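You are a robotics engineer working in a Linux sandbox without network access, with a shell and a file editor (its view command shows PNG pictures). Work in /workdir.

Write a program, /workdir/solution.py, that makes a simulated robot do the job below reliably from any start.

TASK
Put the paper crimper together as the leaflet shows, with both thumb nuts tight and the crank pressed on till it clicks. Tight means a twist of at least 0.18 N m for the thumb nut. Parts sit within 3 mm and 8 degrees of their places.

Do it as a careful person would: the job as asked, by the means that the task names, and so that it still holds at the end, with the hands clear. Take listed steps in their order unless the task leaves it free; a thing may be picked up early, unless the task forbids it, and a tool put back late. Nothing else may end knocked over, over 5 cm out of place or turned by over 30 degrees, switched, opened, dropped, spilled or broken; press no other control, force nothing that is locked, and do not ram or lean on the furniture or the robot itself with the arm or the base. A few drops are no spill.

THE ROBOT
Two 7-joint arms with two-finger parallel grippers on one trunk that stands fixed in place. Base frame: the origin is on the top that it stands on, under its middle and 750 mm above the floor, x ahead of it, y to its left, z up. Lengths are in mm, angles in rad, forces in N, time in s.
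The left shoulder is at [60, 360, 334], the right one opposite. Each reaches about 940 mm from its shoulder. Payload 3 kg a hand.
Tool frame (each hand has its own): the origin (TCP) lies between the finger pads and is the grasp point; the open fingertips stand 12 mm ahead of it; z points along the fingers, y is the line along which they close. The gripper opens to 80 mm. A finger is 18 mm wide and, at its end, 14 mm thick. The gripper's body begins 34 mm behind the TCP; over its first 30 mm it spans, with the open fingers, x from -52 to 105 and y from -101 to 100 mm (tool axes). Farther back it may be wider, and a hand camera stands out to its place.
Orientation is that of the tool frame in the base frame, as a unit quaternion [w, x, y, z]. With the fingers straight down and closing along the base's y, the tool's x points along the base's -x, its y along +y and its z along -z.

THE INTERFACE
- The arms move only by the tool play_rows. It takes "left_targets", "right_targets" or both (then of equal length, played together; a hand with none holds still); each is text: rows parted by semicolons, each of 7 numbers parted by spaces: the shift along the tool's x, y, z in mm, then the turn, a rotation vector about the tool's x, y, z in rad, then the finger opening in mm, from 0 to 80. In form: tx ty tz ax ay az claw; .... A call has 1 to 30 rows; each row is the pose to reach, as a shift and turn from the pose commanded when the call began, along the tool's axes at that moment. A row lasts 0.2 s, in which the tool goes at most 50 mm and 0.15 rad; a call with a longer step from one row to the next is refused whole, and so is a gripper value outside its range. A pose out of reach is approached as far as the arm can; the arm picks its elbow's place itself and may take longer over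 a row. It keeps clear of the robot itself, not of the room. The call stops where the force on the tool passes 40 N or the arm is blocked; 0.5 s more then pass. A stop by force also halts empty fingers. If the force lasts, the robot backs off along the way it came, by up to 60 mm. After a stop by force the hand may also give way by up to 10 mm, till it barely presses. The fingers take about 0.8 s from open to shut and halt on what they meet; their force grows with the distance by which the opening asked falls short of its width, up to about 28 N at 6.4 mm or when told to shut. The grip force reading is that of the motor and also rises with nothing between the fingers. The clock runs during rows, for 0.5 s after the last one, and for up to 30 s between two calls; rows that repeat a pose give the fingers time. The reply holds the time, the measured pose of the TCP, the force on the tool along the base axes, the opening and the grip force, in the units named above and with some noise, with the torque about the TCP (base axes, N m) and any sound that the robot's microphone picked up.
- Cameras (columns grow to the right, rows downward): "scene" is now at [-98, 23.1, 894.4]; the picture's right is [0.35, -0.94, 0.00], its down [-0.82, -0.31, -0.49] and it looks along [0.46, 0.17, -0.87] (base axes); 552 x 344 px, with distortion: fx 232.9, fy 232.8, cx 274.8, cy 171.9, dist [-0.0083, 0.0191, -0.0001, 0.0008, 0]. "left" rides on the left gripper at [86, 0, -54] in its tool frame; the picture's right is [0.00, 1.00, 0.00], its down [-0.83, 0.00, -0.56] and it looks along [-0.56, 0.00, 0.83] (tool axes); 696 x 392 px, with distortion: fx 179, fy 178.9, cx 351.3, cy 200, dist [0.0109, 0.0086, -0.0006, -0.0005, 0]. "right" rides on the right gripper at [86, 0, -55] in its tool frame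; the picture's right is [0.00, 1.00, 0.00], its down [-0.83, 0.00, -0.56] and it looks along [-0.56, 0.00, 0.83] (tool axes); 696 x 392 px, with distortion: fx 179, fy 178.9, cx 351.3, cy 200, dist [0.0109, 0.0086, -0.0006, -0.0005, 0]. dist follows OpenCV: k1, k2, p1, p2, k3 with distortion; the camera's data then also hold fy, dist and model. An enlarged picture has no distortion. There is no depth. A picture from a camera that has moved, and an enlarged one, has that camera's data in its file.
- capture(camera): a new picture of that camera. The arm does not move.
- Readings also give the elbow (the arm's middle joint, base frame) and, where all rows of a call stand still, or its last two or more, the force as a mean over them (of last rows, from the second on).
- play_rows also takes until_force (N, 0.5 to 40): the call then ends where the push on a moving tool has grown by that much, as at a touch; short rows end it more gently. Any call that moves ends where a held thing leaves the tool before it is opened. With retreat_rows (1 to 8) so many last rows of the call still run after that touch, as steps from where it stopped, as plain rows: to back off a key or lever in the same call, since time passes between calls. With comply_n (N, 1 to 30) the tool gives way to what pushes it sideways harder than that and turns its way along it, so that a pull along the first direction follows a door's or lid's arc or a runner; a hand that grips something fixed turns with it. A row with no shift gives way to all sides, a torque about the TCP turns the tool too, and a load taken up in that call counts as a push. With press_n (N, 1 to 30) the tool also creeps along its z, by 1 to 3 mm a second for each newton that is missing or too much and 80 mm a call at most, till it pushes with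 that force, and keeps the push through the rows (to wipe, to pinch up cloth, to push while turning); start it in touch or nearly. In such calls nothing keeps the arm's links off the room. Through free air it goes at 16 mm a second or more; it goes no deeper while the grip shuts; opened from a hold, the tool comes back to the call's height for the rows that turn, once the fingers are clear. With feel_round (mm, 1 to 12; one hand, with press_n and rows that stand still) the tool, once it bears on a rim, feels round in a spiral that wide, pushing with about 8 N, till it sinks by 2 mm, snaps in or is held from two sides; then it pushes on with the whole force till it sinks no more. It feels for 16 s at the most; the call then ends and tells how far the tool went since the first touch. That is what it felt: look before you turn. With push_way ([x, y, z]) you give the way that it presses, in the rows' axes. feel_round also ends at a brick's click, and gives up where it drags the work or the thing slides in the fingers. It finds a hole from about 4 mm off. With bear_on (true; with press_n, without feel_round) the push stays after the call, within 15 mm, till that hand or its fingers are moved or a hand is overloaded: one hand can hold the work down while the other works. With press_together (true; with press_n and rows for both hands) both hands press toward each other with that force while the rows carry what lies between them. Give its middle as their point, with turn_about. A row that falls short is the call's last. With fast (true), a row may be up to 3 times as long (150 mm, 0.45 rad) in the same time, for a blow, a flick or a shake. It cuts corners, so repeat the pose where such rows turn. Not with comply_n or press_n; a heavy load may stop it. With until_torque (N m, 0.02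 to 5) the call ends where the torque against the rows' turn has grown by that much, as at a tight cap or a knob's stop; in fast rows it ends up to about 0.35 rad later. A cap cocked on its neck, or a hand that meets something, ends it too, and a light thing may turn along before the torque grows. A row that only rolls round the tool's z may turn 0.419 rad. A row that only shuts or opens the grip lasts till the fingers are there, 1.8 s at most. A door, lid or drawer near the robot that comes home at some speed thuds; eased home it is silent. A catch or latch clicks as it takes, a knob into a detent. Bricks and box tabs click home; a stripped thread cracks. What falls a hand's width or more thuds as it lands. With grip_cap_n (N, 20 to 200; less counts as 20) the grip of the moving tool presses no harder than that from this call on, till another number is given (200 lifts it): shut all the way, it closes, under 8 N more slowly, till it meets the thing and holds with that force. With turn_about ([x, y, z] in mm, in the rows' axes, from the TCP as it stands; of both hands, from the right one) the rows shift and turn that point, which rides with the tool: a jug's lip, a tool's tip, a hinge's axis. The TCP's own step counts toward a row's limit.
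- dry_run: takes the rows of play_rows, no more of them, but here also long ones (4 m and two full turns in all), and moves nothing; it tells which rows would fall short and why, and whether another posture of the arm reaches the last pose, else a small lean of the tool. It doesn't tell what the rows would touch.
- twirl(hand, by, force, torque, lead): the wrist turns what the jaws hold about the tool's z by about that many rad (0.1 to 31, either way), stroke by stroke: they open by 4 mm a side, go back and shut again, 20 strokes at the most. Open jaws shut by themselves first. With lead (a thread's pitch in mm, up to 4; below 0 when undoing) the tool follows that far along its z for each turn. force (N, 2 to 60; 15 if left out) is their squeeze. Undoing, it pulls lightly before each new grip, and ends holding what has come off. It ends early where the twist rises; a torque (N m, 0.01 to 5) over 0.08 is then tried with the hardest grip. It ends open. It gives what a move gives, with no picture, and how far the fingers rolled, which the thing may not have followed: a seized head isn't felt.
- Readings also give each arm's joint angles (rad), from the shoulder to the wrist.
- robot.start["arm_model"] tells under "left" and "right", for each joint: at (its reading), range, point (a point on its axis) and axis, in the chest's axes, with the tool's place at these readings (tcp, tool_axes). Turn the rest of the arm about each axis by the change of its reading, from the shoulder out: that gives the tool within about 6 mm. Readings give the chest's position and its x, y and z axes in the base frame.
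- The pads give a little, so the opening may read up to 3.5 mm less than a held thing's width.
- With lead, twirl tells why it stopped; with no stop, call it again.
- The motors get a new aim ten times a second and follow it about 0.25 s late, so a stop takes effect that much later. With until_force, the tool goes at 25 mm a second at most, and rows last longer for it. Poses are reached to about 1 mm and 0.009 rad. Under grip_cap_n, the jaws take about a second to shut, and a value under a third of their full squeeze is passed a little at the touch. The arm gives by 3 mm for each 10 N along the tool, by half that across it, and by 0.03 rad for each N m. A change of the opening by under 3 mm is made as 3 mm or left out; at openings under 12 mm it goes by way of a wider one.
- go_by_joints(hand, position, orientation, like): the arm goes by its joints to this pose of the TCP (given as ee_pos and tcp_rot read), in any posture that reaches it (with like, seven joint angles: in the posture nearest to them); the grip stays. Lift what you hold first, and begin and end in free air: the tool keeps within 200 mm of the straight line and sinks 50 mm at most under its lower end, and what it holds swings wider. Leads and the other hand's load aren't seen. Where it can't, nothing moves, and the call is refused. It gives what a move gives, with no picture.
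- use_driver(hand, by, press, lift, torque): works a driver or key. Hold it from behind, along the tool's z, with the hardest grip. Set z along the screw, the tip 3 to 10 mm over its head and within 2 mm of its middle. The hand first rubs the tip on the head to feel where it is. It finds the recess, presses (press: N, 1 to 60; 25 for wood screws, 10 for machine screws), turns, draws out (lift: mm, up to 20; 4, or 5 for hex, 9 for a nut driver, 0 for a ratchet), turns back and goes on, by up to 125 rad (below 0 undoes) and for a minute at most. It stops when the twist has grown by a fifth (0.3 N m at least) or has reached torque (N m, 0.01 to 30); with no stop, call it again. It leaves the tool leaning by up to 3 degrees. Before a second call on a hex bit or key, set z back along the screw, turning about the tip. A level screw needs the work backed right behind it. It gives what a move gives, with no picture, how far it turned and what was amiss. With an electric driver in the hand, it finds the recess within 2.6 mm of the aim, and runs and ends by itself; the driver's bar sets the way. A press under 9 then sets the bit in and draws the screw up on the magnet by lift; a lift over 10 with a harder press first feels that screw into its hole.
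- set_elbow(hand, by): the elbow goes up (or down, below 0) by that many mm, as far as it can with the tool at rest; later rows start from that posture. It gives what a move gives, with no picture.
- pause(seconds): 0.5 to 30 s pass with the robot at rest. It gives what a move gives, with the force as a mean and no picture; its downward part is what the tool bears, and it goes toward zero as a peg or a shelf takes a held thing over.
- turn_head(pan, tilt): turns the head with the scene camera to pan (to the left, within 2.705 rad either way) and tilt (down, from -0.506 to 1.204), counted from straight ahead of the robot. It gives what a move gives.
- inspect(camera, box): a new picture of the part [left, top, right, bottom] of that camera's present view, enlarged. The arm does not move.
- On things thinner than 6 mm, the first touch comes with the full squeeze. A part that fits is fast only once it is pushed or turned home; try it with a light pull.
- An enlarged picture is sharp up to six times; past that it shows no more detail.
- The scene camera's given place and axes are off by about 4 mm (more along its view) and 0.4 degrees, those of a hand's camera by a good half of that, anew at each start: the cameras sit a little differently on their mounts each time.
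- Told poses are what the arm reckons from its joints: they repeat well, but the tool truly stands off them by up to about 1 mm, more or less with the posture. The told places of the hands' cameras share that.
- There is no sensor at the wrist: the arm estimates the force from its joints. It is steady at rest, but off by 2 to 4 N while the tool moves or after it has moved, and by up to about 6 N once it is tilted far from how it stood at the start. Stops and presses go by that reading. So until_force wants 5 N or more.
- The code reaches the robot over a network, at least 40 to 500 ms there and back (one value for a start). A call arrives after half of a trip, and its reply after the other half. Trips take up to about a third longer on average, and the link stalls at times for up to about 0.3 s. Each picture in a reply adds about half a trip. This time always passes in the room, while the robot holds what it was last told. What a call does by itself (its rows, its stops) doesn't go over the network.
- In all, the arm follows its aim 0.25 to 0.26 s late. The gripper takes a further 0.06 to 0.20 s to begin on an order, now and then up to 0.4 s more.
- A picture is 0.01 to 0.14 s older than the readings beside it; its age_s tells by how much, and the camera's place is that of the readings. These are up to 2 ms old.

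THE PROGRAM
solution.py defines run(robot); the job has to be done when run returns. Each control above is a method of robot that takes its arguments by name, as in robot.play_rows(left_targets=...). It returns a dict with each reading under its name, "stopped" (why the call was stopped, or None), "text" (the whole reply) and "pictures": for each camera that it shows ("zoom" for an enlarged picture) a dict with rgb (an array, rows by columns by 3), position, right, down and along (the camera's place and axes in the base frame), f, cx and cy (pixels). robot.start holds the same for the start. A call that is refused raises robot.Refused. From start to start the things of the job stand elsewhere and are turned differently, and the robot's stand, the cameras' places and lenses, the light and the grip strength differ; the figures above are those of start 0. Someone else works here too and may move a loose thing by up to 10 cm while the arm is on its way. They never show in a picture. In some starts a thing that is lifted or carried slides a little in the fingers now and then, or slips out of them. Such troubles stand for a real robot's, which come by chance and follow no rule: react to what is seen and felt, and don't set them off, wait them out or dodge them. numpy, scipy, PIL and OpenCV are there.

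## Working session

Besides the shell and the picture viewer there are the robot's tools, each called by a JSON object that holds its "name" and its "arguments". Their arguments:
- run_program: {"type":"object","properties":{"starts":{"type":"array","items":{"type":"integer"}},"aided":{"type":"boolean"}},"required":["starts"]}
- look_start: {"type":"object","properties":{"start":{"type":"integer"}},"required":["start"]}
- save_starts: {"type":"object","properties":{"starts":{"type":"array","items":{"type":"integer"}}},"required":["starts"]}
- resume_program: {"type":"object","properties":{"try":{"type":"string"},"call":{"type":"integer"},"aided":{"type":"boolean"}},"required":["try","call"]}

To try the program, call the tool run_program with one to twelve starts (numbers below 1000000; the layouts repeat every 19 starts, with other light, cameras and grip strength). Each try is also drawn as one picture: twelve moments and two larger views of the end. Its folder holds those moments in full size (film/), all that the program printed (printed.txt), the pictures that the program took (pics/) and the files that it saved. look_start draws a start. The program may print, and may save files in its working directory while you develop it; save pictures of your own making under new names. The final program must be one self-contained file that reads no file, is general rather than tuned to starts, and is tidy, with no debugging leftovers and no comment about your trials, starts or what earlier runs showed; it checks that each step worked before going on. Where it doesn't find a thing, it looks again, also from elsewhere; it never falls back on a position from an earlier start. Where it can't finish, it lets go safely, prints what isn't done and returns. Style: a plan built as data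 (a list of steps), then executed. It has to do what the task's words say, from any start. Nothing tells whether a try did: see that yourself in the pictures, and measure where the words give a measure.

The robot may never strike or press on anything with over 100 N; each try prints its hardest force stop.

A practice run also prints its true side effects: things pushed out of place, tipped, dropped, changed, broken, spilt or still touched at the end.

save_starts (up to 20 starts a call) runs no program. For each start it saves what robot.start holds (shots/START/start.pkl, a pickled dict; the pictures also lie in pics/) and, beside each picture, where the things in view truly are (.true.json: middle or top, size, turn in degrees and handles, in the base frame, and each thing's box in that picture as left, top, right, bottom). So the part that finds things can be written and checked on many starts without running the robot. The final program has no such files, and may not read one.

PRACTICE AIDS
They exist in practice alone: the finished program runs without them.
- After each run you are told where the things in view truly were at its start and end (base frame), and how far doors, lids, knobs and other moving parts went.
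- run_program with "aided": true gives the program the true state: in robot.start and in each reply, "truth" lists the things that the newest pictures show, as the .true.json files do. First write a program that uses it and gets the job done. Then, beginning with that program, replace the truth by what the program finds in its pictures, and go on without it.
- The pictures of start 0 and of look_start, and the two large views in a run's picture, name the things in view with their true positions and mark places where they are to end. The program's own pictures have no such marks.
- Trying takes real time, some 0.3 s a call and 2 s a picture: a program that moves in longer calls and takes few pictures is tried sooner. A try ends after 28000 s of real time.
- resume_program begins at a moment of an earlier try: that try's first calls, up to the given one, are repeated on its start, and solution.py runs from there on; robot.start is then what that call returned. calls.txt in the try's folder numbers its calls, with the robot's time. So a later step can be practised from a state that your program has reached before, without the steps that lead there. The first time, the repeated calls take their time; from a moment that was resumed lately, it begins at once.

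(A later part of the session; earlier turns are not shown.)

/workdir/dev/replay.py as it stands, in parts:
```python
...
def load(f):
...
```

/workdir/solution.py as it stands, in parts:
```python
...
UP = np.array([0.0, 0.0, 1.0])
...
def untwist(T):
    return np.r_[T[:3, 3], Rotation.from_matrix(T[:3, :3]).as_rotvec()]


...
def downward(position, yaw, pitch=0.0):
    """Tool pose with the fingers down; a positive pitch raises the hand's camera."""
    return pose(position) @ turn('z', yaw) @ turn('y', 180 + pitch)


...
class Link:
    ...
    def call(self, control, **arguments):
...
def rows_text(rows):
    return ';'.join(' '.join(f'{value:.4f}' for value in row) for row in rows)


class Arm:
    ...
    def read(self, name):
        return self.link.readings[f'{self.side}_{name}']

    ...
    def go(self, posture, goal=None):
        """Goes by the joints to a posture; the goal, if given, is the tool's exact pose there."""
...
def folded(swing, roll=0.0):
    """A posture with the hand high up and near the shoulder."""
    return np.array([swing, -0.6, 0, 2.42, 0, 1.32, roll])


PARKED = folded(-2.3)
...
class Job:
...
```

```bash
cd /workdir; grep STEP runs/029_start1/trace.txt | awk '{printf "%s@%s(c%s) ", $2, $NF, $(NF-2)}'; echo; grep -B7 -m1 SETBACK runs/029_start8/trace.txt | cut -c1-420; echo; grep -B14 -m1 SETBACK runs/029_start1/trace.txt | cut -c1-220; echo; grep -B12 -m1 SETBACK runs/029_start0/trace.txt | cut -c1-260; echo;  grep -B8 -m1 SETBACK runs/029_start2/trace.txt | cut -c1-260
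```

```text
0@0(c0) 1@16.1(c14) 2@37.7(c24) 3@62.7(c38) 4@110.3(c71) 5@215.4(c135) 6@282.5(c171) 7@342.2(c207) 8@404.8(c245) 9@523.8(c318) 10@669.1(c399) 11@728.0(c435) 12@866.8(c514) 13@920.9(c549) 14@946.5(c564) 15@968.2(c581) 
 LOCATE o008_base True [309.63  -4.48   4.32] lean 0.0 yaw -84.3 moved [-0.52  4.67  0.48] sup 0.73 mid [309.6  -4.5  42.1] TRUE [314.0, -6.0, 38.0] yaw -85.0 tilt 0  0.2s
 MOUNT o009_mount [-0.17 -0.27  7.09] [-0.07 -0.    0.16] [312.81  -6.6   -1.51] lean 0.1 yaw -84.6 sup 0.82 pads 0.51
STEP 3 idler roller on the white pin call 39 t 58.4
 GRASP idler roller ('right', 'grip', [6], 'w', 46, 'cant', 0, 'cost 1.2', 'direct', True, '[204.15 292.81  37.34]', '[-0.03  0.12 -0.99]') 0.2s
   refused go_by_joints {'hand': 'right', 'like': [1.32, 0.62, 0.04, 1.74, -0.03, 0.79, -0.72], 'position': [205.09, 292.04, 122.54]} go_by_joints was refused: it found no way there; nothing moved
   40 t63 play right_t=12 rows ..102.5 126.51 -5.63 -0 0.01 -1.31 70 -> r [287.0, 155.5, 131.2] F [-0.9, 0.0, 0.4] Tz -0.12 w 69.9 
   41 t66 play right_t=12 rows ..-38.94 154.74 7.23 0.01 0 -1.3 70 -> r [209.9, 286.1, 124.9] F [-1.1, 0.4, -1.5] Tz -0.01 w 69.9 ['right hand out of reach, approached as far as the arm can: row 12 (row 12: the arm would meet the other arm; short by 8.0 mm and 0.07 rad)']
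 SETBACK the right arm was stopped on its way

 GRASP drive roller ('right', 'grip', [0], 'w', 46, 'cant', 0, 'cost 0.0', 'direct', True, '[268.95 216.67  39.87]', '[-0. -0. -1.]') 0.3s
   72 t113 play right_t=2 rows ..0 0 0 0 0 0 70 -> r [309.1, 63.5, 111.8] F [-0.8, 0.0, -0.6] Tz -0.05 w 69.9 
   73 t115 go_b like=[1.23, 0.45, -0.01, 1.98, 0.0, 0.71, 0.17] positio=[268.94, 216.66, 135.8] -> r [268.7, 217.0, 135.6] F [-0.9, 0.7, -0.1] Tz -0.03 w 69.9 
   74 t116 play right_t=3 rows ..0 0 0 -0 -0 -1.22 70 -> r [268.6, 216.9, 135.4] F [1.5, 0.9, 0.0] Tz -0.04 w 69.9 
   76 t118 play right_t=3 rows ..0 -0 0 0 -0 1.22 70 -> r [269.3, 216.6, 136.3] F [0.9, 0.7, -0.4] Tz 0.01 w 69.9 
 LOCATE o016_drive_roller True [270.16 218.22   5.7 ] lean 0.0 yaw 10.5 moved [ 1.34  1.71 -0.18] sup 0.84 mid [270.2 218.2  37.3] TRUE [269.0, 219.0, 38.0] yaw -41.0 tilt 0  0.4s
 LOCATE o017_bridge True [361.97 243.83  17.82] lean 0.0 yaw 89.6 moved [ 0.4   0.96 -0.29] sup 0.62 mid [362.  243.8  21.8] TRUE [360.0, 245.0, 22.0] yaw -90.0 tilt 0  0.1s
 GRASP drive roller ('right', 'grip', [0], 'w', 46, 'cant', 0, 'cost 0.0', 'direct', True, '[270.16 218.22  39.7 ]', '[-0. -0. -1.]') 0.3s
   78 t120 play right_t=2 rows ..0 0 0 0 0 0 53 -> r [269.3, 216.4, 135.9] F [-0.2, 0.8, -0.1] Tz 0.02 w 52.8 
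   79 t122 go_b like=[1.21, 0.46, 0.01, 1.97, -0.01, 0.71, 0.15] positio=[270.16, 218.22, 133.02] -> r [270.3, 218.2, 132.7] F [0.5, 0.4, -0.8] Tz 0.01 w 52.8 
   81 dry_run 
   82 t123 play right_t=1 rows ..0 0 40 -0 0 0 53 -> r [270.0, 218.7, 93.2] F [0.8, 1.4, 0.4] Tz -0.13 w 52.8 
   83 t127 play right_t=13 rows ..0 0 55 0 -0 0 53 until_f=10 -> r [270.0, 218.0, 37.8] F [1.0, 0.8, 0.7] Tz 0.12 w 52.8 
   84 t128 play right_t=2 rows ..0 0 0 0 0 0 0 -> r [270.0, 218.0, 37.8] F [1.0, 0.8, 0.7] Tz 0.14 w 0.0 
 SETBACK the fingers did not close on the drive roller

STEP 13 crank pressed till it clicks call 503 t 769.0
   504 t772 go_b like=[-0.48, -0.78, -0.07, 2.74, 0.42, 1.58, 0.18] positio=[300.0, 403.75, 341.74] -> l [299.8, 403.5, 342.0] F [0.8, -1.5, 1.5] Tz 0.22 w 58.7 
   505 t773 go_b like=[-0.9, -0.6, 0.0, 2.42, 0.0, 1.32, 0.0] positio=[290.37, 650.2, 419.09] -> l [290.6, 650.8, 419.0] F [-1.1, 0.0, 0.1] Tz 0.23 w 58.7 
   506 t776 go_b like=[-2.3, -0.6, 0.0, 2.42, 0.0, 1.32, 0.0] positio=[-186.82, 636.34, 419.09] -> l [-187.7, 636.3, 419.1] F [0.4, 0.8, 0.4] Tz 0.02 w 58.7 
   507 t780 go_b like=[-0.6, -0.6, 0.0, 2.42, 0.0, 1.32, 0.0] positio=[365.72, -569.18, 418.9] -> r [365.7, -568.8, 419.1] F [0.3, -0.3, -0.2] Tz 0.11 w 36.3 
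   508 t781 play right_t=2 rows ..0 0 0 0 0 0 0 -> r [365.7, -568.8, 419.1] F [0.4, -0.2, -0.3] Tz 0.12 w 0.0 
   509 t783 go_b like=[-0.24, -0.6, 0.0, 2.42, 0.0, 1.32, -0.3] positio=[419.88, -447.81, 418.9] -> r [420.1, -447.1, 419.0] F [0.5, -0.8, -0.4] Tz 0.16 w 0.0 
   510 t786 go_b like=[1.13, 0.07, 0.01, 2.53, -0.0, 0.55, -1.55] positio=[254.41, 59.43, 150.09] -> r [254.2, 59.9, 149.9] F [1.0, -2.7, -0.5] Tz 0.1 w 0.0 
   511 t787 play right_t=3 rows ..0 0 -0 -0 0 1.22 0 -> r [254.3, 59.7, 149.8] F [0.8, -1.4, -0.2] Tz 0.04 w 0.0 
   513 t790 play right_t=9 rows ..0 -0 0 0 0 -1.23 0 -> r [254.0, 59.9, 150.3] F [0.2, -2.6, 1.5] Tz -0.02 w 0.0 
 LOCATE o062_base True [253.34  79.14   1.45] lean 0.0 yaw -91.0 moved [-1.37 -1.22  0.93] sup 0.66 mid [253.3  79.1  39.2] TRUE [254.0, 82.0, 38.0] yaw -91.0 tilt 0  0.1s
 LOCATE o063_crank True [253.94  59.99  66.57] lean 0.0 yaw -25.6 moved [ 0.87  1.78 -1.  ] sup 0.65 mid [269.4  52.6  90.5] TRUE [270.0, 54.0, 91.0] yaw -26.0 tilt 0 onbase [19.13  0.93 65.12] lean 0.0 yaw 65.4 0.1s
 SETBACK the crank is no longer in its place

 LOCATE o064_crank True [312.81  18.44  66.35] lean 0.0 yaw -152.6 moved [0.74 1.03 0.03] sup 0.61 mid [297.6  10.6  90.3] TRUE [297.0, 10.0, 91.0] yaw -153.0 tilt 0 onbase [19.82  0.66 66.03] lean 0.0 yaw -60.9 0.1s
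STEP 13 crank pressed till it clicks call 604 t 1028.7
   605 t1032 play left_ta=2 rows ..0 0 0 0 0 0 0 -> l [308.3, -17.7, 176.1] F [-0.7, -3.0, 0.8] Tz -0.17 w 0.0 
   606 t1034 go_b like=[0.81, 0.1, 0.21, 2.21, -0.07, 1.31, -2.25] positio=[298.22, -6.42, 219.21] -> l [298.2, -6.5, 219.4] F [0.9, -2.1, 1.1] Tz -0.1 w 0.0 
   607 t1036 go_b like=[0.92, -0.02, 0.01, 2.65, 0.0, 0.51, -1.73] positio=[312.81, 18.44, 150.06] -> l [312.8, 17.9, 149.9] F [1.0, -3.3, 1.1] Tz -0.06 w 0.0 
   608 t1037 play left_ta=3 rows ..0 -0 0 -0 0 1.22 0 -> l [312.7, 18.8, 149.7] F [-0.2, -0.7, -0.4] Tz -0.16 w 0.0 
   610 t1039 play left_ta=3 rows ..-0 0 0 0 -0 -1.22 0 -> l [312.7, 17.9, 149.7] F [-2.9, -2.7, -1.1] Tz -0.11 w 0.0 
 LOCATE o065_base False [312.75  38.27   0.32] lean 0.0 yaw -91.7 moved [0. 0. 0.] sup 0.20 mid [312.7  38.3  38.1] TRUE [312.0, 38.0, 38.0] yaw -92.0 tilt 0  0.4s
 SETBACK the base is not where it was
```

```bash
cd /workdir; cat > dev/calls.sh <<'EOF'
#!/bin/sh
# calls.sh run step : the calls of one step, shortened
awk -v s="$2" '/^STEP/{on=($2==s)} on' /workdir/runs/$1/trace.txt | sed -E 's/(left_ta|right_t)=//; s/ rows \.\./r /; s/like=\[[^]]*\] positio=\[[^]]*\]//; s/-> [lr] //; s/ +/ /g; s/ play//; s/ mid \[[^]]*\]//; s/-0 /0 /g' | cut -c1-${3:-200}
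EOF
sh dev/calls.sh 029_start1 8 190 | tail -62
```

```text
 LOCATE o041_thumb_nut True [ 350.05 -255.18 -0.15] lean 8.9 yaw 83.4 moved [-1.75 -0.46 0.06] sup 0.74 TRUE [350.0, -256.0, 8.0] yaw -166.0 tilt 7 0.4s
 LOCATE o042_crank True [ 310.48 -239.45 14. ] lean 79.5 yaw -113.9 moved [ 0.34 0.32 -0.87] sup 0.59 TRUE [282.0, -246.0, 13.0] yaw -113.0 tilt 82 0.0s
 GRASP thumb nut ('left', 'grip', [0], 'w', 27, 'cant', 0, 'cost 1.3', 'direct', True, '[ 349.75 -257.81 18.56]', '[ 0.02 0.15 -0.99]') 0.7s
 257 t434 2r 0 0 0 0 0 0 34 [351.4, -255.7, 106.0] F [-0.3, 0.7, 0.7] Tz 0.04 w 33.6 
 258 t436 go_b [348.0, -272.6, 111.7] F [-0.5, 0.4, 0.9] Tz -0.35 w 33.6 
 260 dry_run 
 261 t438 1r 0 0 40 0 0 0 34 [348.3, -266.2, 72.6] F [-1.8, 0.2, 1.7] Tz -0.26 w 33.6 
 262 t441 13r 0 0 55 0 0 0 34 until_f=10 [349.4, -258.3, 18.2] F [0.5, 0.5, -0.4] Tz -0.16 w 33.6 
 263 t442 2r 0 0 0 0 0 0 0 [349.4, -258.2, 18.2] F [0.5, 0.6, 0.0] Tz -0.16 w 27.0 
 264 t444 3r 3 0.8 -19.76 0 0 0 0 [350.3, -258.0, 37.8] F [-1.3, -0.2, -0.6] Tz -0.05 w 27.0 
 265 t445 4r 12.25 3.28 -80.63 0 0 0 0 [349.1, -257.3, 118.9] F [0.1, -0.2, -0.4] Tz -0.08 w 27.0 
 266 t448 go_b [300.0, -124.0, 219.7] F [-1.4, 0.1, -1.4] Tz -0.07 w 27.0 
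 267 t450 go_b [305.6, 107.8, 118.2] F [1.5, 1.6, -0.6] Tz -0.05 w 27.0 
 268 t452 3r 0 0 0 0 0 1.22 0 [306.0, 107.8, 118.8] F [-0.3, 1.2, -1.2] Tz -0.23 w 27.0 
 270 t454 3r 0 0 0 0 0 -1.22 0 [306.2, 108.0, 118.3] F [-0.5, 0.0, 0.1] Tz -0.06 w 27.0 
 LOCATE o043_base True [310.6 43.01 -0.01] lean 0.0 yaw -84.8 moved [-1.57 0.2 -0.24] sup 0.44 TRUE [311.0, 44.0, 38.0] yaw -84.0 tilt 0 0.5s
 HOLD o044_held shift [-0.66 -0.17 -0.19] turn [-0.09 -0.16 -0.01] sup 0.52 [306.89 108.07 99.89] lean 0.2 yaw 20.3 TRUE [306.0, 108.0, 108.0] yaw -64.0 tilt 2
 273 dry_run 
 274 t456 1r 1.74 0.83 5.19 0 0 0 0 [304.0, 107.7, 114.0] F [0.1, 0.5, -0.5] Tz -0.12 w 27.0 
 275 t458 1r 0.01 0 17 0 0 0 0 [303.7, 107.5, 96.1] F [-1.3, -0.2, 0.6] Tz 0.05 w 27.0 
 276 t460 7r 0 0 7.31 0 0 0 0 until_f=10 [303.8, 107.6, 89.5] F [0.5, 1.6, 0.6] Tz 0.02 w 27.0 
 277 t461 1r 0 0 0 0 0 0 0 until_f=10 [303.8, 107.6, 89.5] F [0.5, 1.8, 0.6] Tz 0.03 w 27.0 
 278 t462 2r 0 0 0 0 0 0 36 [303.8, 107.6, 89.5] F [0.1, 1.5, 1.2] Tz 0.01 w 36.0 
 279 t464 3r 0 0 -25 0 0 0 36 [303.4, 107.9, 114.1] F [-0.3, 0.7, 0.8] Tz -0.13 w 36.0 
 280 t465 3r 0 0 0 0 0 1.22 36 [304.5, 107.2, 114.0] F [1.5, 0.1, -0.1] Tz -0.05 w 36.0 
 282 t468 9r 0 0 0 0 0 -1.22 36 [304.3, 107.3, 113.6] F [-1.5, -0.7, -0.8] Tz -0.09 w 36.0 
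 LOCATE o045_base True [309.5 44.47 1.3 ] lean 0.0 yaw -84.3 moved [-1.11 1.46 1.31] sup 0.55 TRUE [311.0, 44.0, 38.0] yaw -84.0 tilt 0 0.5s
 LOCATE o046_thumb_nut True [304.46 107.12 70.07] lean 0.0 yaw 20.3 moved [-0.03 -0.55 -1.02] sup 0.83 TRUE [305.0, 107.0, 77.0] yaw -63.0 tilt 0 onbase [-62.84 1.16 68.77] lean 0.0 yaw 104.
 GRASP thumb nut ('right', 'grip', [0], 'w', 27, 'cant', 0, 'cost 0.5', 'direct', True, '[304.46 107.12 87.07]', '[ 0. -0. -1.]') 1.0s
 284 t474 go_b [290.5, 650.5, 419.7] F [0.1, -1.1, 1.5] Tz -0.16 w 36.0 
 285 t477 go_b [-186.8, 635.5, 419.7] F [-0.1, -1.8, -0.7] Tz -0.12 w 36.0 
 286 t481 go_b [365.6, -569.3, 417.8] F [0.7, 0.3, -0.3] Tz -0.08 w 36.5 
 287 t482 2r 0 0 0 0 0 0 70 [365.6, -569.3, 417.7] F [0.8, 0.4, -0.1] Tz -0.09 w 70.5 
 288 t486 go_b [304.8, 107.3, 175.3] F [0.9, 0.3, -0.1] Tz -0.06 w 70.5 
 289 t488 3r 0 0 0 0 0 1.22 70 [304.4, 107.2, 175.0] F [0.6, 0.9, 0.8] Tz -0.03 w 70.5 
 291 t491 9r 0 0 0 0 0 -1.22 70 [304.3, 106.9, 174.9] F [-1.0, 1.7, 1.2] Tz 0.01 w 70.5 
 LOCATE o047_thumb_nut True [305.65 106.63 69.48] lean 0.0 yaw 20.3 moved [ 1.19 -0.49 -0.59] sup 0.81 TRUE [305.0, 107.0, 77.0] yaw -63.0 tilt 0 onbase [-62.24 2.29 68.18] lean 0.0 yaw 104.
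 GRASP thumb nut ('right', 'grip', [0], 'w', 27, 'cant', 0, 'cost 0.0', 'direct', True, '[305.65 106.63 86.48]', '[ 0. 0. -1.]') 0.5s
 293 t494 2r 0 0 0 0 0 0 34 [304.4, 106.9, 174.9] F [-1.0, 1.9, 1.2] Tz 0.01 w 34.5 
 294 t495 go_b [305.5, 106.7, 179.9] F [0.5, 1.4, -0.2] Tz -0.09 w 34.5 
 296 dry_run 
 297 t497 1r 0 0 40 0 0 0 34 [305.6, 107.0, 139.9] F [-1.3, 0.8, 2.3] Tz -0.07 w 34.5 
 298 t500 13r 0 0 55 0 0 0 34 until_f=10 [305.6, 106.7, 84.9] F [-0.5, 1.7, 0.3] Tz 0.09 w 34.5 
 299 t502 2r 0 0 0 0 0 0 0 [305.3, 107.1, 85.2] F [-0.9, 1.7, 1.6] Tz 0.11 w 25.5 
 300 t503 3r 0 0 -20 0 0 0 0 [305.6, 106.4, 105.4] F [0.7, 1.2, -0.6] Tz -0.04 w 25.5 
 301 t504 1r 0 0 -10.13 0 0 0 0 [305.4, 106.1, 114.9] F [0.7, 0.7, 0.0] Tz -0.09 w 25.5 
 302 t505 go_b [303.1, 109.2, 115.5] F [1.2, 1.8, 0.1] Tz -0.11 w 25.5 
 303 t507 3r 0 0 0 0 0 -1.22 0 [303.1, 109.3, 115.7] F [0.2, 1.9, 0.7] Tz -0.02 w 25.5 
 305 t510 9r 0 0 0 0 0 1.22 0 [302.7, 109.4, 115.9] F [1.7, 2.1, 0.9] Tz -0.02 w 25.5 
 LOCATE o048_base True [312.27 41.76 -0.16] lean 0.0 yaw -84.5 moved [ 2.78 -2.71 -1.46] sup 0.57 TRUE [311.0, 43.0, 38.0] yaw -84.0 tilt 0 0.1s
 HOLD o049_held shift [-0.72 -0.88 -0.17] turn [-0.07 -0.21 -0.04] sup 0.56 [303.74 109.36 100.35] lean 0.3 yaw 51.2 TRUE [303.0, 110.0, 108.0] yaw -61.0 tilt 1
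 308 dry_run 
 309 t512 1r 0.88 -3.14 5.15 0 0 0.01 0 [304.9, 106.1, 110.3] F [1.6, 1.6, -0.4] Tz -0.02 w 25.5 
 310 t513 1r -0.07 -0.06 17 0 0 0 0 [305.0, 106.8, 94.0] F [-0.1, 2.6, -1.1] Tz 0.01 w 25.5 
 311 t516 7r -0.03 -0.02 7.46 0 0 0 0 until_f=10 [304.8, 106.8, 85.3] F [1.6, 2.2, -3.0] Tz -0.08 w 25.5 
 312 t516 1r 0 0 -0.09 0 0 0 0 until_f=10 [304.8, 106.8, 85.3] F [1.3, 1.7, -3.3] Tz -0.09 w 25.5 
 313 t518 2r 0 0 0 0 0 0 34.5 [305.0, 106.7, 86.4] F [2.3, 0.4, 0.5] Tz -0.13 w 34.5 
 314 t519 3r 0 0 -25 0 0 0 34.5 [305.0, 106.3, 111.5] F [0.9, 0.7, 0.0] Tz 0.02 w 34.5 
 315 t521 3r 0 0 0 0 0 1.22 34.5 [305.1, 106.7, 111.1] F [0.4, 0.9, 0.8] Tz -0.07 w 34.5 
 317 t524 9r 0 0 0 0 0 -1.22 34.5 [305.3, 106.9, 111.0] F [2.5, 0.8, 0.8] Tz 0.06 w 34.5 
 LOCATE o050_base True [312.14 42.2 0.29] lean 0.0 yaw -84.4 moved [-0.14 0.44 0.45] sup 0.51 TRUE [311.0, 44.0, 38.0] yaw -84.0 tilt 0 0.5s
 LOCATE o051_thumb_nut True [305.41 106.31 70.2 ] lean 0.0 yaw 50.8 moved [-0.45 -0.41 0.44] sup 0.77 TRUE [304.0, 107.0, 77.0] yaw -62.0 tilt 0 onbase [-64.46 -0.48 69.91] lean 0.0 yaw 135.
```

```bash
cd /workdir; sh dev/calls.sh 029_start1 9 170
```

```text
STEP 9 first thumb nut tight call 318 t 523.8
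 319 t530 go_b [305.1, 106.7, 130.3] F [0.4, 1.0, -0.6] Tz -0.09 w 34.5 
 320 t531 3r 0 0 0 0 0 1.22 34.5 [305.5, 106.2, 130.8] F [0.9, 2.5, 0.9] Tz 0.05 w 34.5 
 322 t534 9r 0 0 0 0 0 -1.22 34.5 [305.6, 106.6, 130.4] F [0.1, 0.8, 0.6] Tz -0.04 w 34.5 
 LOCATE o052_base True [312.43 42.25 0.31] lean 0.0 yaw -84.5 moved [0.29 0.06 0.02] sup 0.68 TRUE [311.0, 44.0, 38.0] yaw -84.0 tilt 0 0.1s
 LOCATE o053_thumb_nut True [305.76 106.02 70.09] lean 0.0 yaw 50.8 moved [ 0.02 -0.35 -0.13] sup 0.68 TRUE [304.0, 107.0, 77.0] yaw -62.0 tilt 0 onbase [-64.12 -0.49 69.
 324 dry_run 
 325 t536 1r 0.81 -0.56 23.11 0 0 0 34.5 [305.7, 106.7, 107.2] F [0.2, 1.4, 0.7] Tz -0.1 w 34.5 
 326 t538 5r 0 0 22 0 0 0 34.5 until_f=10 [306.1, 107.2, 85.4] F [1.2, 1.6, 1.5] Tz 0.06 w 34.5 
 327 t540 paus seconds=0.5 [306.0, 107.3, 85.5] F [1.0, 1.7, 1.4] Tz 0.06 w 34.5 
 328 t541 paus seconds=0.5 [306.0, 107.3, 85.5] F [1.2, 1.6, 1.4] Tz 0.07 w 34.5 
 329 t542 2r 0 0 0 0 0 0 0 [306.0, 107.0, 85.5] F [-0.1, -0.8, 1.4] Tz 0.07 w 25.5 
 330 t546 10r 0 0 0.76 0 0 3.8 0 press_n=6 [304.1, 107.6, 84.6] F [-5.6, -1.1, 6.3] Tz -0.16 w 25.5 
 331 t548 2r 0 0 0 0 0 0 36 [304.1, 107.6, 84.6] F [-0.5, 1.7, 0.6] Tz -0.14 w 36.5 
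 332 t550 9r 0 0 0 0 0 -3.43 36 [306.1, 106.9, 82.6] F [0.4, 0.0, -0.4] Tz -0.01 w 36.5 
 333 t552 3r 0.74 0.1 -1.43 0 0 -0.36 36 [307.0, 106.2, 84.0] F [1.2, 2.2, 0.4] Tz 0.07 w 36.5 
 334 t553 2r 0 0 0 0 0 0 0 [306.6, 106.7, 83.8] F [0.3, 1.0, 0.9] Tz 0.11 w 25.2 
 335 t556 10r 0 0 0.76 0 0 3.8 0 until_t=0.25 [307.1, 108.2, 82.9] F [0.1, 4.9, 0.2] Tz -0.05 w 25.2 
 336 t558 2r 0 0 0 0 0 0 36 [307.1, 108.2, 82.9] F [-0.2, 1.7, 0.4] Tz 0.0 w 36.2 
 337 t561 9r 0 0 0 0 0 -3.4 36 [306.1, 106.8, 83.4] F [0.5, 0.7, -0.3] Tz 0.04 w 36.2 
 338 t562 3r -0.35 0.54 -0.45 0 0 -0.4 36 [306.2, 106.4, 83.8] F [0.3, 1.8, 0.9] Tz 0.04 w 36.2 
 339 t564 2r 0 0 0 0 0 0 0 [305.9, 107.1, 83.7] F [2.4, 4.0, 0.2] Tz 0.0 w 25.5 
 340 t567 10r 0 0 0.76 0 0 3.8 0 until_t=0.25 [307.7, 104.5, 82.9] F [2.5, -2.4, 1.0] Tz -0.03 w 25.5 
 341 t568 2r 0 0 0 0 0 0 36 [307.7, 104.5, 82.9] F [1.1, 2.7, -0.5] Tz -0.08 w 36.5 
 342 t571 9r 0 0 0 0 0 -3.37 36 [306.5, 106.4, 83.2] F [0.2, 0.5, 0.7] Tz -0.09 w 36.5 
 343 t573 4r -1.2 -0.99 -0.08 0 0 -0.43 36 [305.4, 107.9, 83.4] F [2.0, 1.1, 0.0] Tz 0.01 w 36.5 
 344 t574 2r 0 0 0 0 0 0 0 [305.4, 106.4, 82.7] F [0.1, -2.5, -0.9] Tz -0.02 w 25.5 
 345 t577 10r 0 0 0.76 0 0 3.8 0 until_t=0.25 [305.3, 106.2, 82.1] F [0.3, -1.9, 1.1] Tz 0.03 w 25.5 
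 346 t579 2r 0 0 0 0 0 0 36 [305.4, 107.6, 82.2] F [-0.3, 0.3, -0.6] Tz -0.02 w 36.5 
 347 t581 9r 0 0 0 0 0 -3.39 36 [305.4, 107.5, 81.9] F [-0.2, 0.7, 0.4] Tz -0.08 w 36.5 
 348 t583 3r 0.38 -0.31 -0.1 0 0 -0.41 36 [306.0, 107.7, 82.6] F [1.1, 0.7, 0.1] Tz 0.0 w 36.5 
 349 t584 2r 0 0 0 0 0 0 0 [306.1, 106.5, 82.5] F [-0.2, -2.1, 1.9] Tz -0.08 w 25.5 
 350 t588 10r 0 0 0.76 0 0 3.8 0 until_t=0.25 [305.0, 107.1, 81.6] F [-1.2, -2.0, 2.2] Tz -0.04 w 25.5 
 351 t590 2r 0 0 0 0 0 0 36 [305.0, 107.0, 81.6] F [1.4, 1.2, 0.7] Tz -0.02 w 36.5 
 352 t592 9r 0 0 0 0 0 -3.36 36 [306.1, 107.7, 81.8] F [0.2, 0.4, 1.2] Tz -0.08 w 36.5 
 353 t594 4r 0.35 0.13 -0.09 0 0 -0.44 36 [306.4, 107.8, 81.0] F [1.8, 1.5, 0.7] Tz 0.02 w 36.5 
 354 t596 2r 0 0 0 0 0 0 0 [306.3, 106.8, 81.4] F [0.2, -1.8, 1.1] Tz -0.01 w 25.5 
 355 t598 10r 0 0 0.76 0 0 3.8 0 until_t=0.25 [305.0, 107.2, 80.7] F [-0.8, -2.6, 2.7] Tz 0.06 w 25.5 
 356 t600 2r 0 0 0 0 0 0 36 [305.0, 107.2, 80.6] F [1.5, 0.5, 0.8] Tz 0.1 w 36.5 
 357 t603 9r 0 0 0 0 0 -3.36 36 [305.6, 107.5, 80.8] F [1.3, 0.9, 1.0] Tz 0.06 w 36.5 
 358 t604 4r 0.39 0.18 -0.42 0 0 -0.44 36 [306.8, 107.0, 81.0] F [0.6, 0.6, -0.3] Tz -0.06 w 36.5 
 359 t606 2r 0 0 0 0 0 0 0 [306.8, 106.8, 81.0] F [1.6, -0.8, -0.3] Tz -0.02 w 26.1 
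 360 t609 10r 0 0 0.76 0 0 3.8 0 until_t=0.25 [305.7, 107.5, 80.1] F [-0.4, 0.0, 0.2] Tz 0.03 w 25.5 
 361 t610 2r 0 0 0 0 0 0 36 [306.7, 107.9, 80.3] F [0.2, 1.1, 0.8] Tz -0.03 w 36.5 
 362 t613 9r 0 0 0 0 0 -3.38 36 [306.0, 107.1, 80.5] F [-0.1, 0.3, 0.5] Tz 0.0 w 36.5 
 363 t615 4r -0.09 0.38 -0.08 0 0 -0.43 36 [306.4, 107.2, 80.8] F [1.5, 1.6, 0.6] Tz -0.08 w 36.5 
 364 t616 2r 0 0 0 0 0 0 0 [306.4, 107.1, 80.8] F [1.7, 2.3, 0.6] Tz -0.04 w 26.1 
 365 t620 10r 0 0 0.76 0 0 3.8 0 until_t=0.25 [306.2, 107.3, 80.0] F [0.6, 2.9, -1.2] Tz -0.02 w 25.5 
 366 t621 2r 0 0 0 0 0 0 36 [306.3, 107.3, 79.8] F [0.8, 1.7, -1.5] Tz 0.02 w 36.5 
 367 t624 9r 0 0 0 0 0 -3.37 36 [306.0, 106.8, 79.3] F [1.0, 0.9, 0.3] Tz -0.04 w 36.5 
 368 t625 4r 0 0 -0.09 0 0 -0.43 36 [306.2, 107.1, 79.9] F [0.3, 2.5, 1.0] Tz -0.02 w 36.5 
 369 t627 2r 0 0 0 0 0 0 0 [306.3, 107.1, 79.9] F [0.3, 2.8, 1.3] Tz 0.0 w 26.1 
 370 t630 10r 0 0 0.76 0 0 3.8 0 until_t=0.25 [306.7, 107.0, 79.1] F [0.3, 0.9, 0.5] Tz 0.06 w 25.5 
 371 t631 2r 0 0 0 0 0 0 36 [306.7, 107.0, 79.0] F [0.7, 0.5, 0.5] Tz 0.03 w 36.5 
 372 t634 9r 0 0 0 0 0 -3.36 36 [306.2, 106.8, 79.0] F [0.0, 1.7, 1.2] Tz -0.06 w 36.5 
 373 t635 4r 0 0 -0.09 0 0 -0.44 36 [306.3, 106.7, 79.0] F [-0.5, 0.7, 0.0] Tz -0.04 w 36.5 
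 374 t637 2r 0 0 0 0 0 0 0 [306.3, 106.9, 79.0] F [1.4, 1.5, -0.1] Tz 0.0 w 25.5 
 375 t639 10r 0 0 0.76 0 0 3.8 0 until_t=0.25 [306.6, 106.6, 78.3] F [-1.2, 1.0, 0.6] Tz -0.18 w 25.5 ['stopped in row 9 (right hand): the torque grew by the amount asked
 376 t641 2r 0 0 0 0 0 0 36 [306.8, 106.8, 78.5] F [0.1, 2.4, 0.0] Tz -0.05 w 36.5 
 377 t643 7r 0 0 0 0 0 -2.54 36 [306.5, 106.8, 78.2] F [1.3, 0.1, 1.1] Tz -0.03 w 36.5 
 378 t644 3r -0.5 -0.25 -0.55 0 0 -0.31 36 [306.2, 107.5, 79.1] F [-0.2, 1.2, 1.2] Tz 0.05 w 36.5 
 379 t646 2r 0 0 0 0 0 0 0 [306.1, 107.0, 78.9] F [-0.6, 1.3, 1.7] Tz 0.11 w 27.0 
 380 t647 1r 0 0 0 0 0 0.12 0 [306.7, 107.1, 78.8] F [2.5, -1.8, 0.2] Tz 0.26 w 27.3 
 381 t648 paus seconds=0.5 [306.7, 107.1, 78.8] F [1.5, -4.4, 1.1] Tz 0.1 w 27.3 
 382 t649 1r 0 0 0 0 0 0.12 0 [306.7, 107.1, 78.7] F [2.0, -2.3, -0.9] Tz 0.07 w 27.0 
 383 t650 paus seconds=0.5 [306.7, 107.1, 78.7] F [2.0, -0.4, -0.9] Tz 0.05 w 27.0 
 384 t652 1r 0 0 0 0 0 0.12 0 [306.1, 107.2, 78.6] F [1.9, -0.9, 0.4] Tz -0.09 w 26.4 
 385 t653 paus seconds=0.5 [306.1, 107.2, 78.7] F [2.0, 0.1, 0.5] Tz -0.07 w 26.4 
 386 t654 1r 0 0 0 0 0 0.12 0 [305.9, 107.4, 78.8] F [0.0, -4.2, 0.6] Tz -0.2 w 25.5 
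 387 t655 paus seconds=0.5 [305.9, 107.4, 78.9] F [1.0, -2.3, 0.6] Tz -0.1 w 25.5 
 388 t656 1r 0 0 0 0 0 0.12 0 [305.7, 107.6, 78.9] F [-2.4, -3.0, 1.3] Tz 0.57 w 25.5 
 389 t657 paus seconds=0.5 [305.8, 107.7, 78.9] F [-3.3, -1.4, 2.3] Tz 0.29 w 25.5 
 390 t658 1r 0 0 0 0 0 0.12 0 [305.8, 107.9, 78.9] F [0.5, 0.2, 1.0] Tz 0.38 w 26.1 
 391 t660 paus seconds=0.5 [305.8, 107.9, 78.8] F [-1.5, -0.7, 3.2] Tz 0.23 w 26.1 
 392 t661 1r 0 0 0 0 0 0.3 0 [306.6, 107.5, 78.7] F [2.1, 3.7, -0.3] Tz 0.23 w 27.3 
 393 t662 2r 0 0 0 0 0 0 36.3 [306.6, 107.3, 79.6] F [1.0, 0.7, -0.2] Tz 0.07 w 36.2 
 394 t664 3r 0 0 -25 0 0 0 36.3 [306.1, 107.3, 103.5] F [0.6, -0.4, -1.3] Tz 0.02 w 36.2 
 395 t664 1r 0 0 -7.92 0 0 0 36.3 [306.2, 107.1, 112.2] F [1.1, 0.2, 0.7] Tz -0.02 w 36.2 
 396 t666 3r 0 0 0 0 0 1.22 36.3 [306.0, 107.8, 112.4] F [-0.4, 0.6, 0.3] Tz -0.05 w 36.2 
 398 t669 9r 0 0 0 0 0 -1.23 36.3 [306.5, 107.6, 112.4] F [0.2, 0.2, 0.4] Tz -0.01 w 36.2 
 LOCATE o054_base True [312.6 42.03 -0.21] lean 0.0 yaw -85.9 moved [ 0.17 -0.22 -0.51] sup 0.59 TRUE [311.0, 44.0, 38.0] yaw -86.0 tilt 0 0.1s
 LOCATE o055_thumb_nut True [307.89 107.06 61.93] lean 2.2 yaw 74.2 moved [ 0.32 1.1 -7.64] sup 0.76 TRUE [307.0, 107.0, 70.0] yaw -96.0 tilt 0 onbase [-65.19 -0.1 62.14]
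```

```bash
cd /workdir; grep -ho "heard: [^']*" runs/029_start*/trace.txt | sort | uniq -c; python3 - <<'EOF'
import cv2,numpy as np
fs=['runs/029_start1/o043_base.jpg','runs/029_start1/o045_base.jpg','runs/029_start0/o062_base.jpg','runs/029_start2/o065_base.jpg']
cv2.imwrite('dev/out.jpg',np.vstack([cv2.imread(f) for f in fs]))
EOF
```

```text
      1 heard: snap
```

View /workdir/dev/out.jpg

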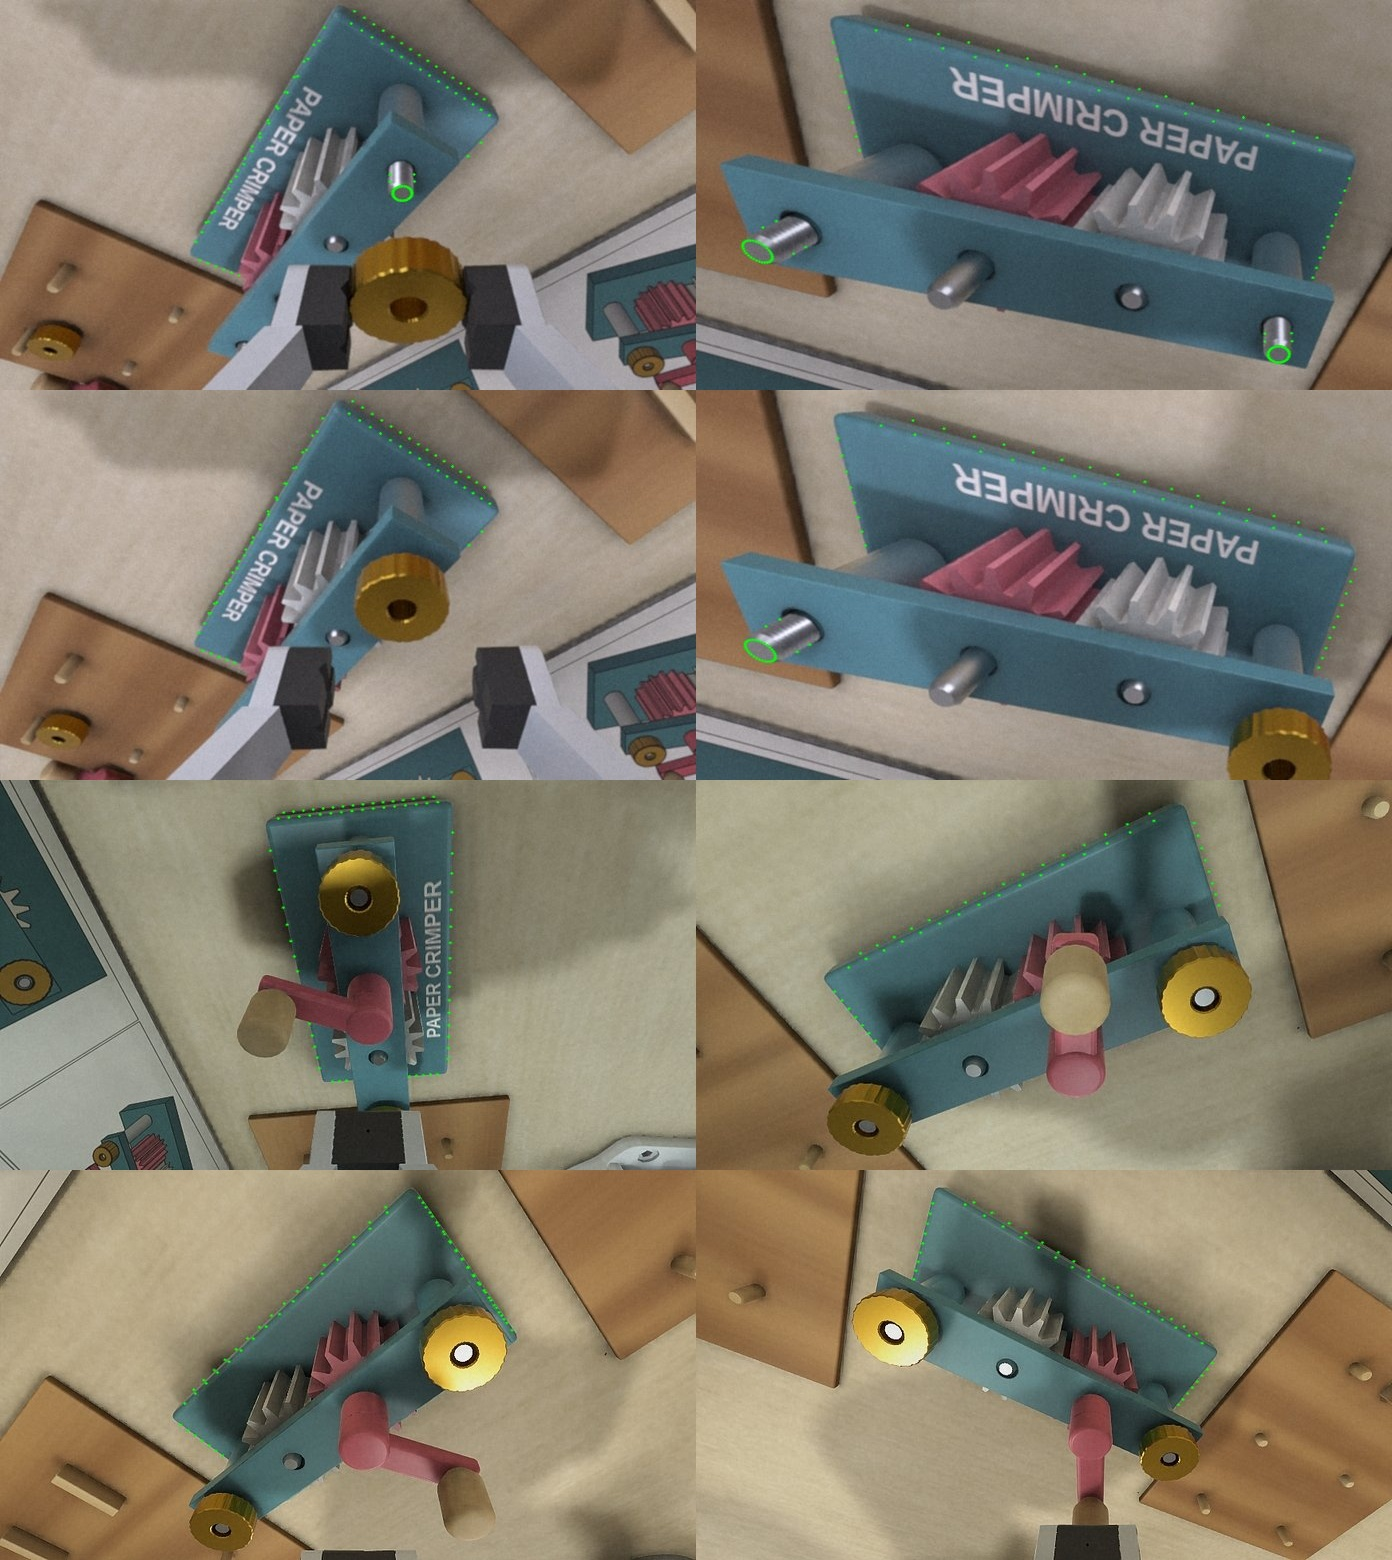

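```bash
cd /workdir; cat src/*.py > solution.py; cat >> solution.py <<'EOF'

import pickle, re
def run(robot):
    st = pickle.load(open('/workdir/runs/029_start8/state_03.pkl','rb'))
    class S:
        start = st['start']
        def __getattr__(s,k): return getattr(robot,k)
    job = Job(S()); job.link.readings = robot.pause(seconds=0.5)
    L, R = job.arms['left'], job.arms['right']
    R.aim = R.tool
    f=open('scan.txt','w')
    R.go(np.array([1.15,0.25,0,2.25,0,0.65,0.8]))
    def probe(A, C, az, z, r0=270, r1=60):
        d=np.array([np.cos(np.radians(az)),np.sin(np.radians(az)),0])
        yaw=az+180
        G=[downward(np.array(C)+d*r+z*UP, yaw) for r in (r0,r1)]
        rows=rows_text([[*untwist(inv(A.aim)@T),53] for T in G])
        t=job.link.call('dry_run', **{A.side+'_targets':rows})['text']
        m=re.findall(r'row (\d): ([^;]*); short by ([\d.]+) mm',t)
        if not m: return t[:200]
        return '%d%s'%(r1+float(m[-1][2]), '' if m[-1][1].endswith('other arm') and len(m)==1 else '?'+m[0][0]+m[-1][1][-12:])
    print(R.tool, file=f)
    for left in (PARKED, folded(-2.75), np.array([-2.3,-0.2,0,2.2,0,1.2,0]), np.array([-2.75,-0.2,0,2.2,0,1.2,0])):
        L.go(left); print('left', left, L.read('elbow'), L.read('ee_pos'), file=f)
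        for z in (40,80,120,160,220):
            print(z,[probe(R,(60,360,0),az,z) for az in (-65,-45,-25,-5,15)],file=f,flush=True)
EOF
```

```text
(no output)
```

{"name": "resume_program", "arguments": {"try": "029_start8", "call": 39}}

```text
start 8: the program ran to its end; ended at 88 s after 106 calls; force stops 0; side effects: none; picture: runs/030_start8/film.png
truly, at the start (base frame, mm): crimper base middle [314.0, -6.0, 38.0], turned -85.0 degrees; idler roller middle [206.0, 295.0, 28.0], turned 94.0 degrees; drive roller middle [305.0, 140.0, 38.0], turned -172.0 degrees; spacer sleeve middle [271.0, -146.0, 26.0], turned -31.0 degrees; spacer sleeve middle [371.0, -266.0, 26.0], turned -105.0 degrees; bridge plate middle [360.0, 195.0, 22.0], turned -90.0 degrees; thumb nut middle [279.0, -302.0, 11.0], turned 8.0 degrees; thumb nut middle [347.0, -123.0, 13.0], turned -101.0 degrees; crank middle [321.0, -202.0, 15.0], turned -35.0 degrees; glue nozzle middle [530.0, -445.0, 169.0], turned to 120.0 degrees (shut 0.0, open 120.0); glue bottle collar middle [530.0, -445.0, 150.0], turned -128.0 degrees; crimper leaflet middle [534.0, 17.0, 133.0], turned -91.0 degrees; glue bottle middle [530.0, -445.0, 78.0], turned -128.0 degrees; fittings board middle [308.0, -205.0, 12.0], turned -87.0 degrees; thirty second key middle [257.0, -659.0, 99.0], slid to -0.0 (shut 0.0, open 2.0); narrow three-petal cone middle [650.0, -410.0, 27.0], its own corners [[624.0, -382.0, 2.0], [638.0, -448.0, 2.0], [675.0, -438.0, 2.0], [680.0, -383.0, 1.0]], 67% lying open
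truly, at the end (base frame, mm): crimper base middle [314.0, -6.0, 38.0], turned -85.0 degrees; idler roller middle [206.0, 295.0, 28.0], turned 94.0 degrees; drive roller middle [305.0, 140.0, 38.0], turned -172.0 degrees; spacer sleeve middle [271.0, -146.0, 26.0], turned -31.0 degrees; spacer sleeve middle [371.0, -266.0, 26.0], turned -105.0 degrees; bridge plate middle [360.0, 195.0, 22.0], turned -90.0 degrees; thumb nut middle [279.0, -302.0, 11.0], turned 8.0 degrees; thumb nut middle [347.0, -123.0, 13.0], turned -101.0 degrees; crank middle [321.0, -202.0, 15.0], turned -35.0 degrees; roller board middle [315.0, 195.0, 11.0], turned -90.0 degrees; crimper leaflet middle [534.0, 17.0, 133.0], turned -91.0 degrees; paper calyx middle [288.0, 401.0, 17.0], its own corners [[267.0, 422.0, 0.0], [262.0, 387.0, 0.0], [294.0, 372.0, 0.0], [302.0, 428.0, 0.0]], 100% lying open; fittings board middle [308.0, -205.0, 12.0], turned -87.0 degrees; large paper leaf middle [307.0, 485.0, 3.0], its own corners [[284.0, 492.0, 9.0], [294.0, 452.0, 3.0], [329.0, 476.0, 8.0], [315.0, 527.0, 1.0]], 100% lying open; medium paper leaf middle [255.0, 500.0, 2.0], its own corners [[247.0, 537.0, 1.0], [235.0, 491.0, 8.0], [267.0, 472.0, 3.0], [275.0, 507.0, 8.0]], 100% lying open; small paper leaf middle [358.0, 495.0, 2.0], its own corners [[349.0, 526.0, 1.0], [342.0, 486.0, 7.0], [366.0, 464.0, 0.0], [375.0, 502.0, 7.0]], 100% lying open
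truly, parts that move: glue nozzle turns from 0 (shut) to 120 (open) degrees: 120 at the start, 120 to 120 on the way, 120 at the end; thirty second key slides from 0 (shut) to 2 (open) mm: -0 at the start, -0 to -0 on the way, -0 at the end; sixty second key slides from 0 (shut) to 2 (open) mm: -0 at the start, -0 to -0 on the way, -0 at the end
```

```bash
cd /workdir; cut -c1-330 runs/030_start8/scan.txt
```

```text
[[-9.38771575e-01 -3.44472586e-01 -6.82402897e-03  2.80600000e+02]
 [-3.44424628e-01  9.38785563e-01 -7.30360934e-03  1.33100000e+02]
 [ 8.92219308e-03 -4.50605720e-03 -9.99950044e-01  1.53500000e+02]
 [ 0.00000000e+00  0.00000000e+00  0.00000000e+00  1.00000000e+00]]
left [-2.3  -0.6   0.    2.42  0.    1.32  0.  ] [124.0, 270.0, 641.0] [-186.5, 636.4, 420.2]
40 ["157?2robot's body", "158?2robot's body", "157?2robot's body", '158', '91?1is stretched']
80 ["157?2robot's body", "157?2robot's body", "157?2robot's body", '170', '89']
120 ['143', '161', '165', '177', '93']
160 ['178', '185', '177', '186', '93']
220 ['212', '220', '195', '228', '114']
left [-2.75 -0.6   0.    2.42  0.    1.32  0.  ] [156.1, 304.9, 640.9] [-282.0, 501.3, 420.0]
40 ["157?2robot's body", "158?2robot's body", "157?2robot's body", '165', '91?1is stretched']
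80 ["157?2robot's body", "157?2robot's body", "157?2robot's body", '172', '86?1is stretched']
120 ['152', '141', '161', '176', '85?1is stretched']
160 ['152', '176', '189', '182', '98']
220 ['169', '204', '224', '239', '133']
left [-2.3 -0.2  0.   2.2  0.   1.2  0. ] [48.0, 372.1, 660.1] [-258.1, 715.0, 363.8]
40 ["157?2robot's body", "158?2robot's body", "157?2robot's body", "157?2robot's body", '91?1is stretched']
80 ["157?2robot's body", "157?2robot's body", "157?2robot's body", '160', '87']
120 ['134', '126', '135', '166', '89']
160 ['135', '127', '136', '166', '89']
220 ['136', '137', '145', '174', '91?1is stretched']
left [-2.75 -0.2   0.    2.2   0.    1.2   0.  ] [41.9, 362.0, 660.0] [-380.7, 542.7, 363.4]
40 ["157?2robot's body", "158?2robot's body", "157?2robot's body", '165', '91?1is stretched']
80 ["157?2robot's body", "157?2robot's body", "157?2robot's body", '172', '86?1is stretched']
120 ['152', '140', '131', '144', '85?1is stretched']
160 ['151', '136', '132', '144', '85?1is stretched']
220 ['160', '137', '139', '144', '91?1is stretched']
```

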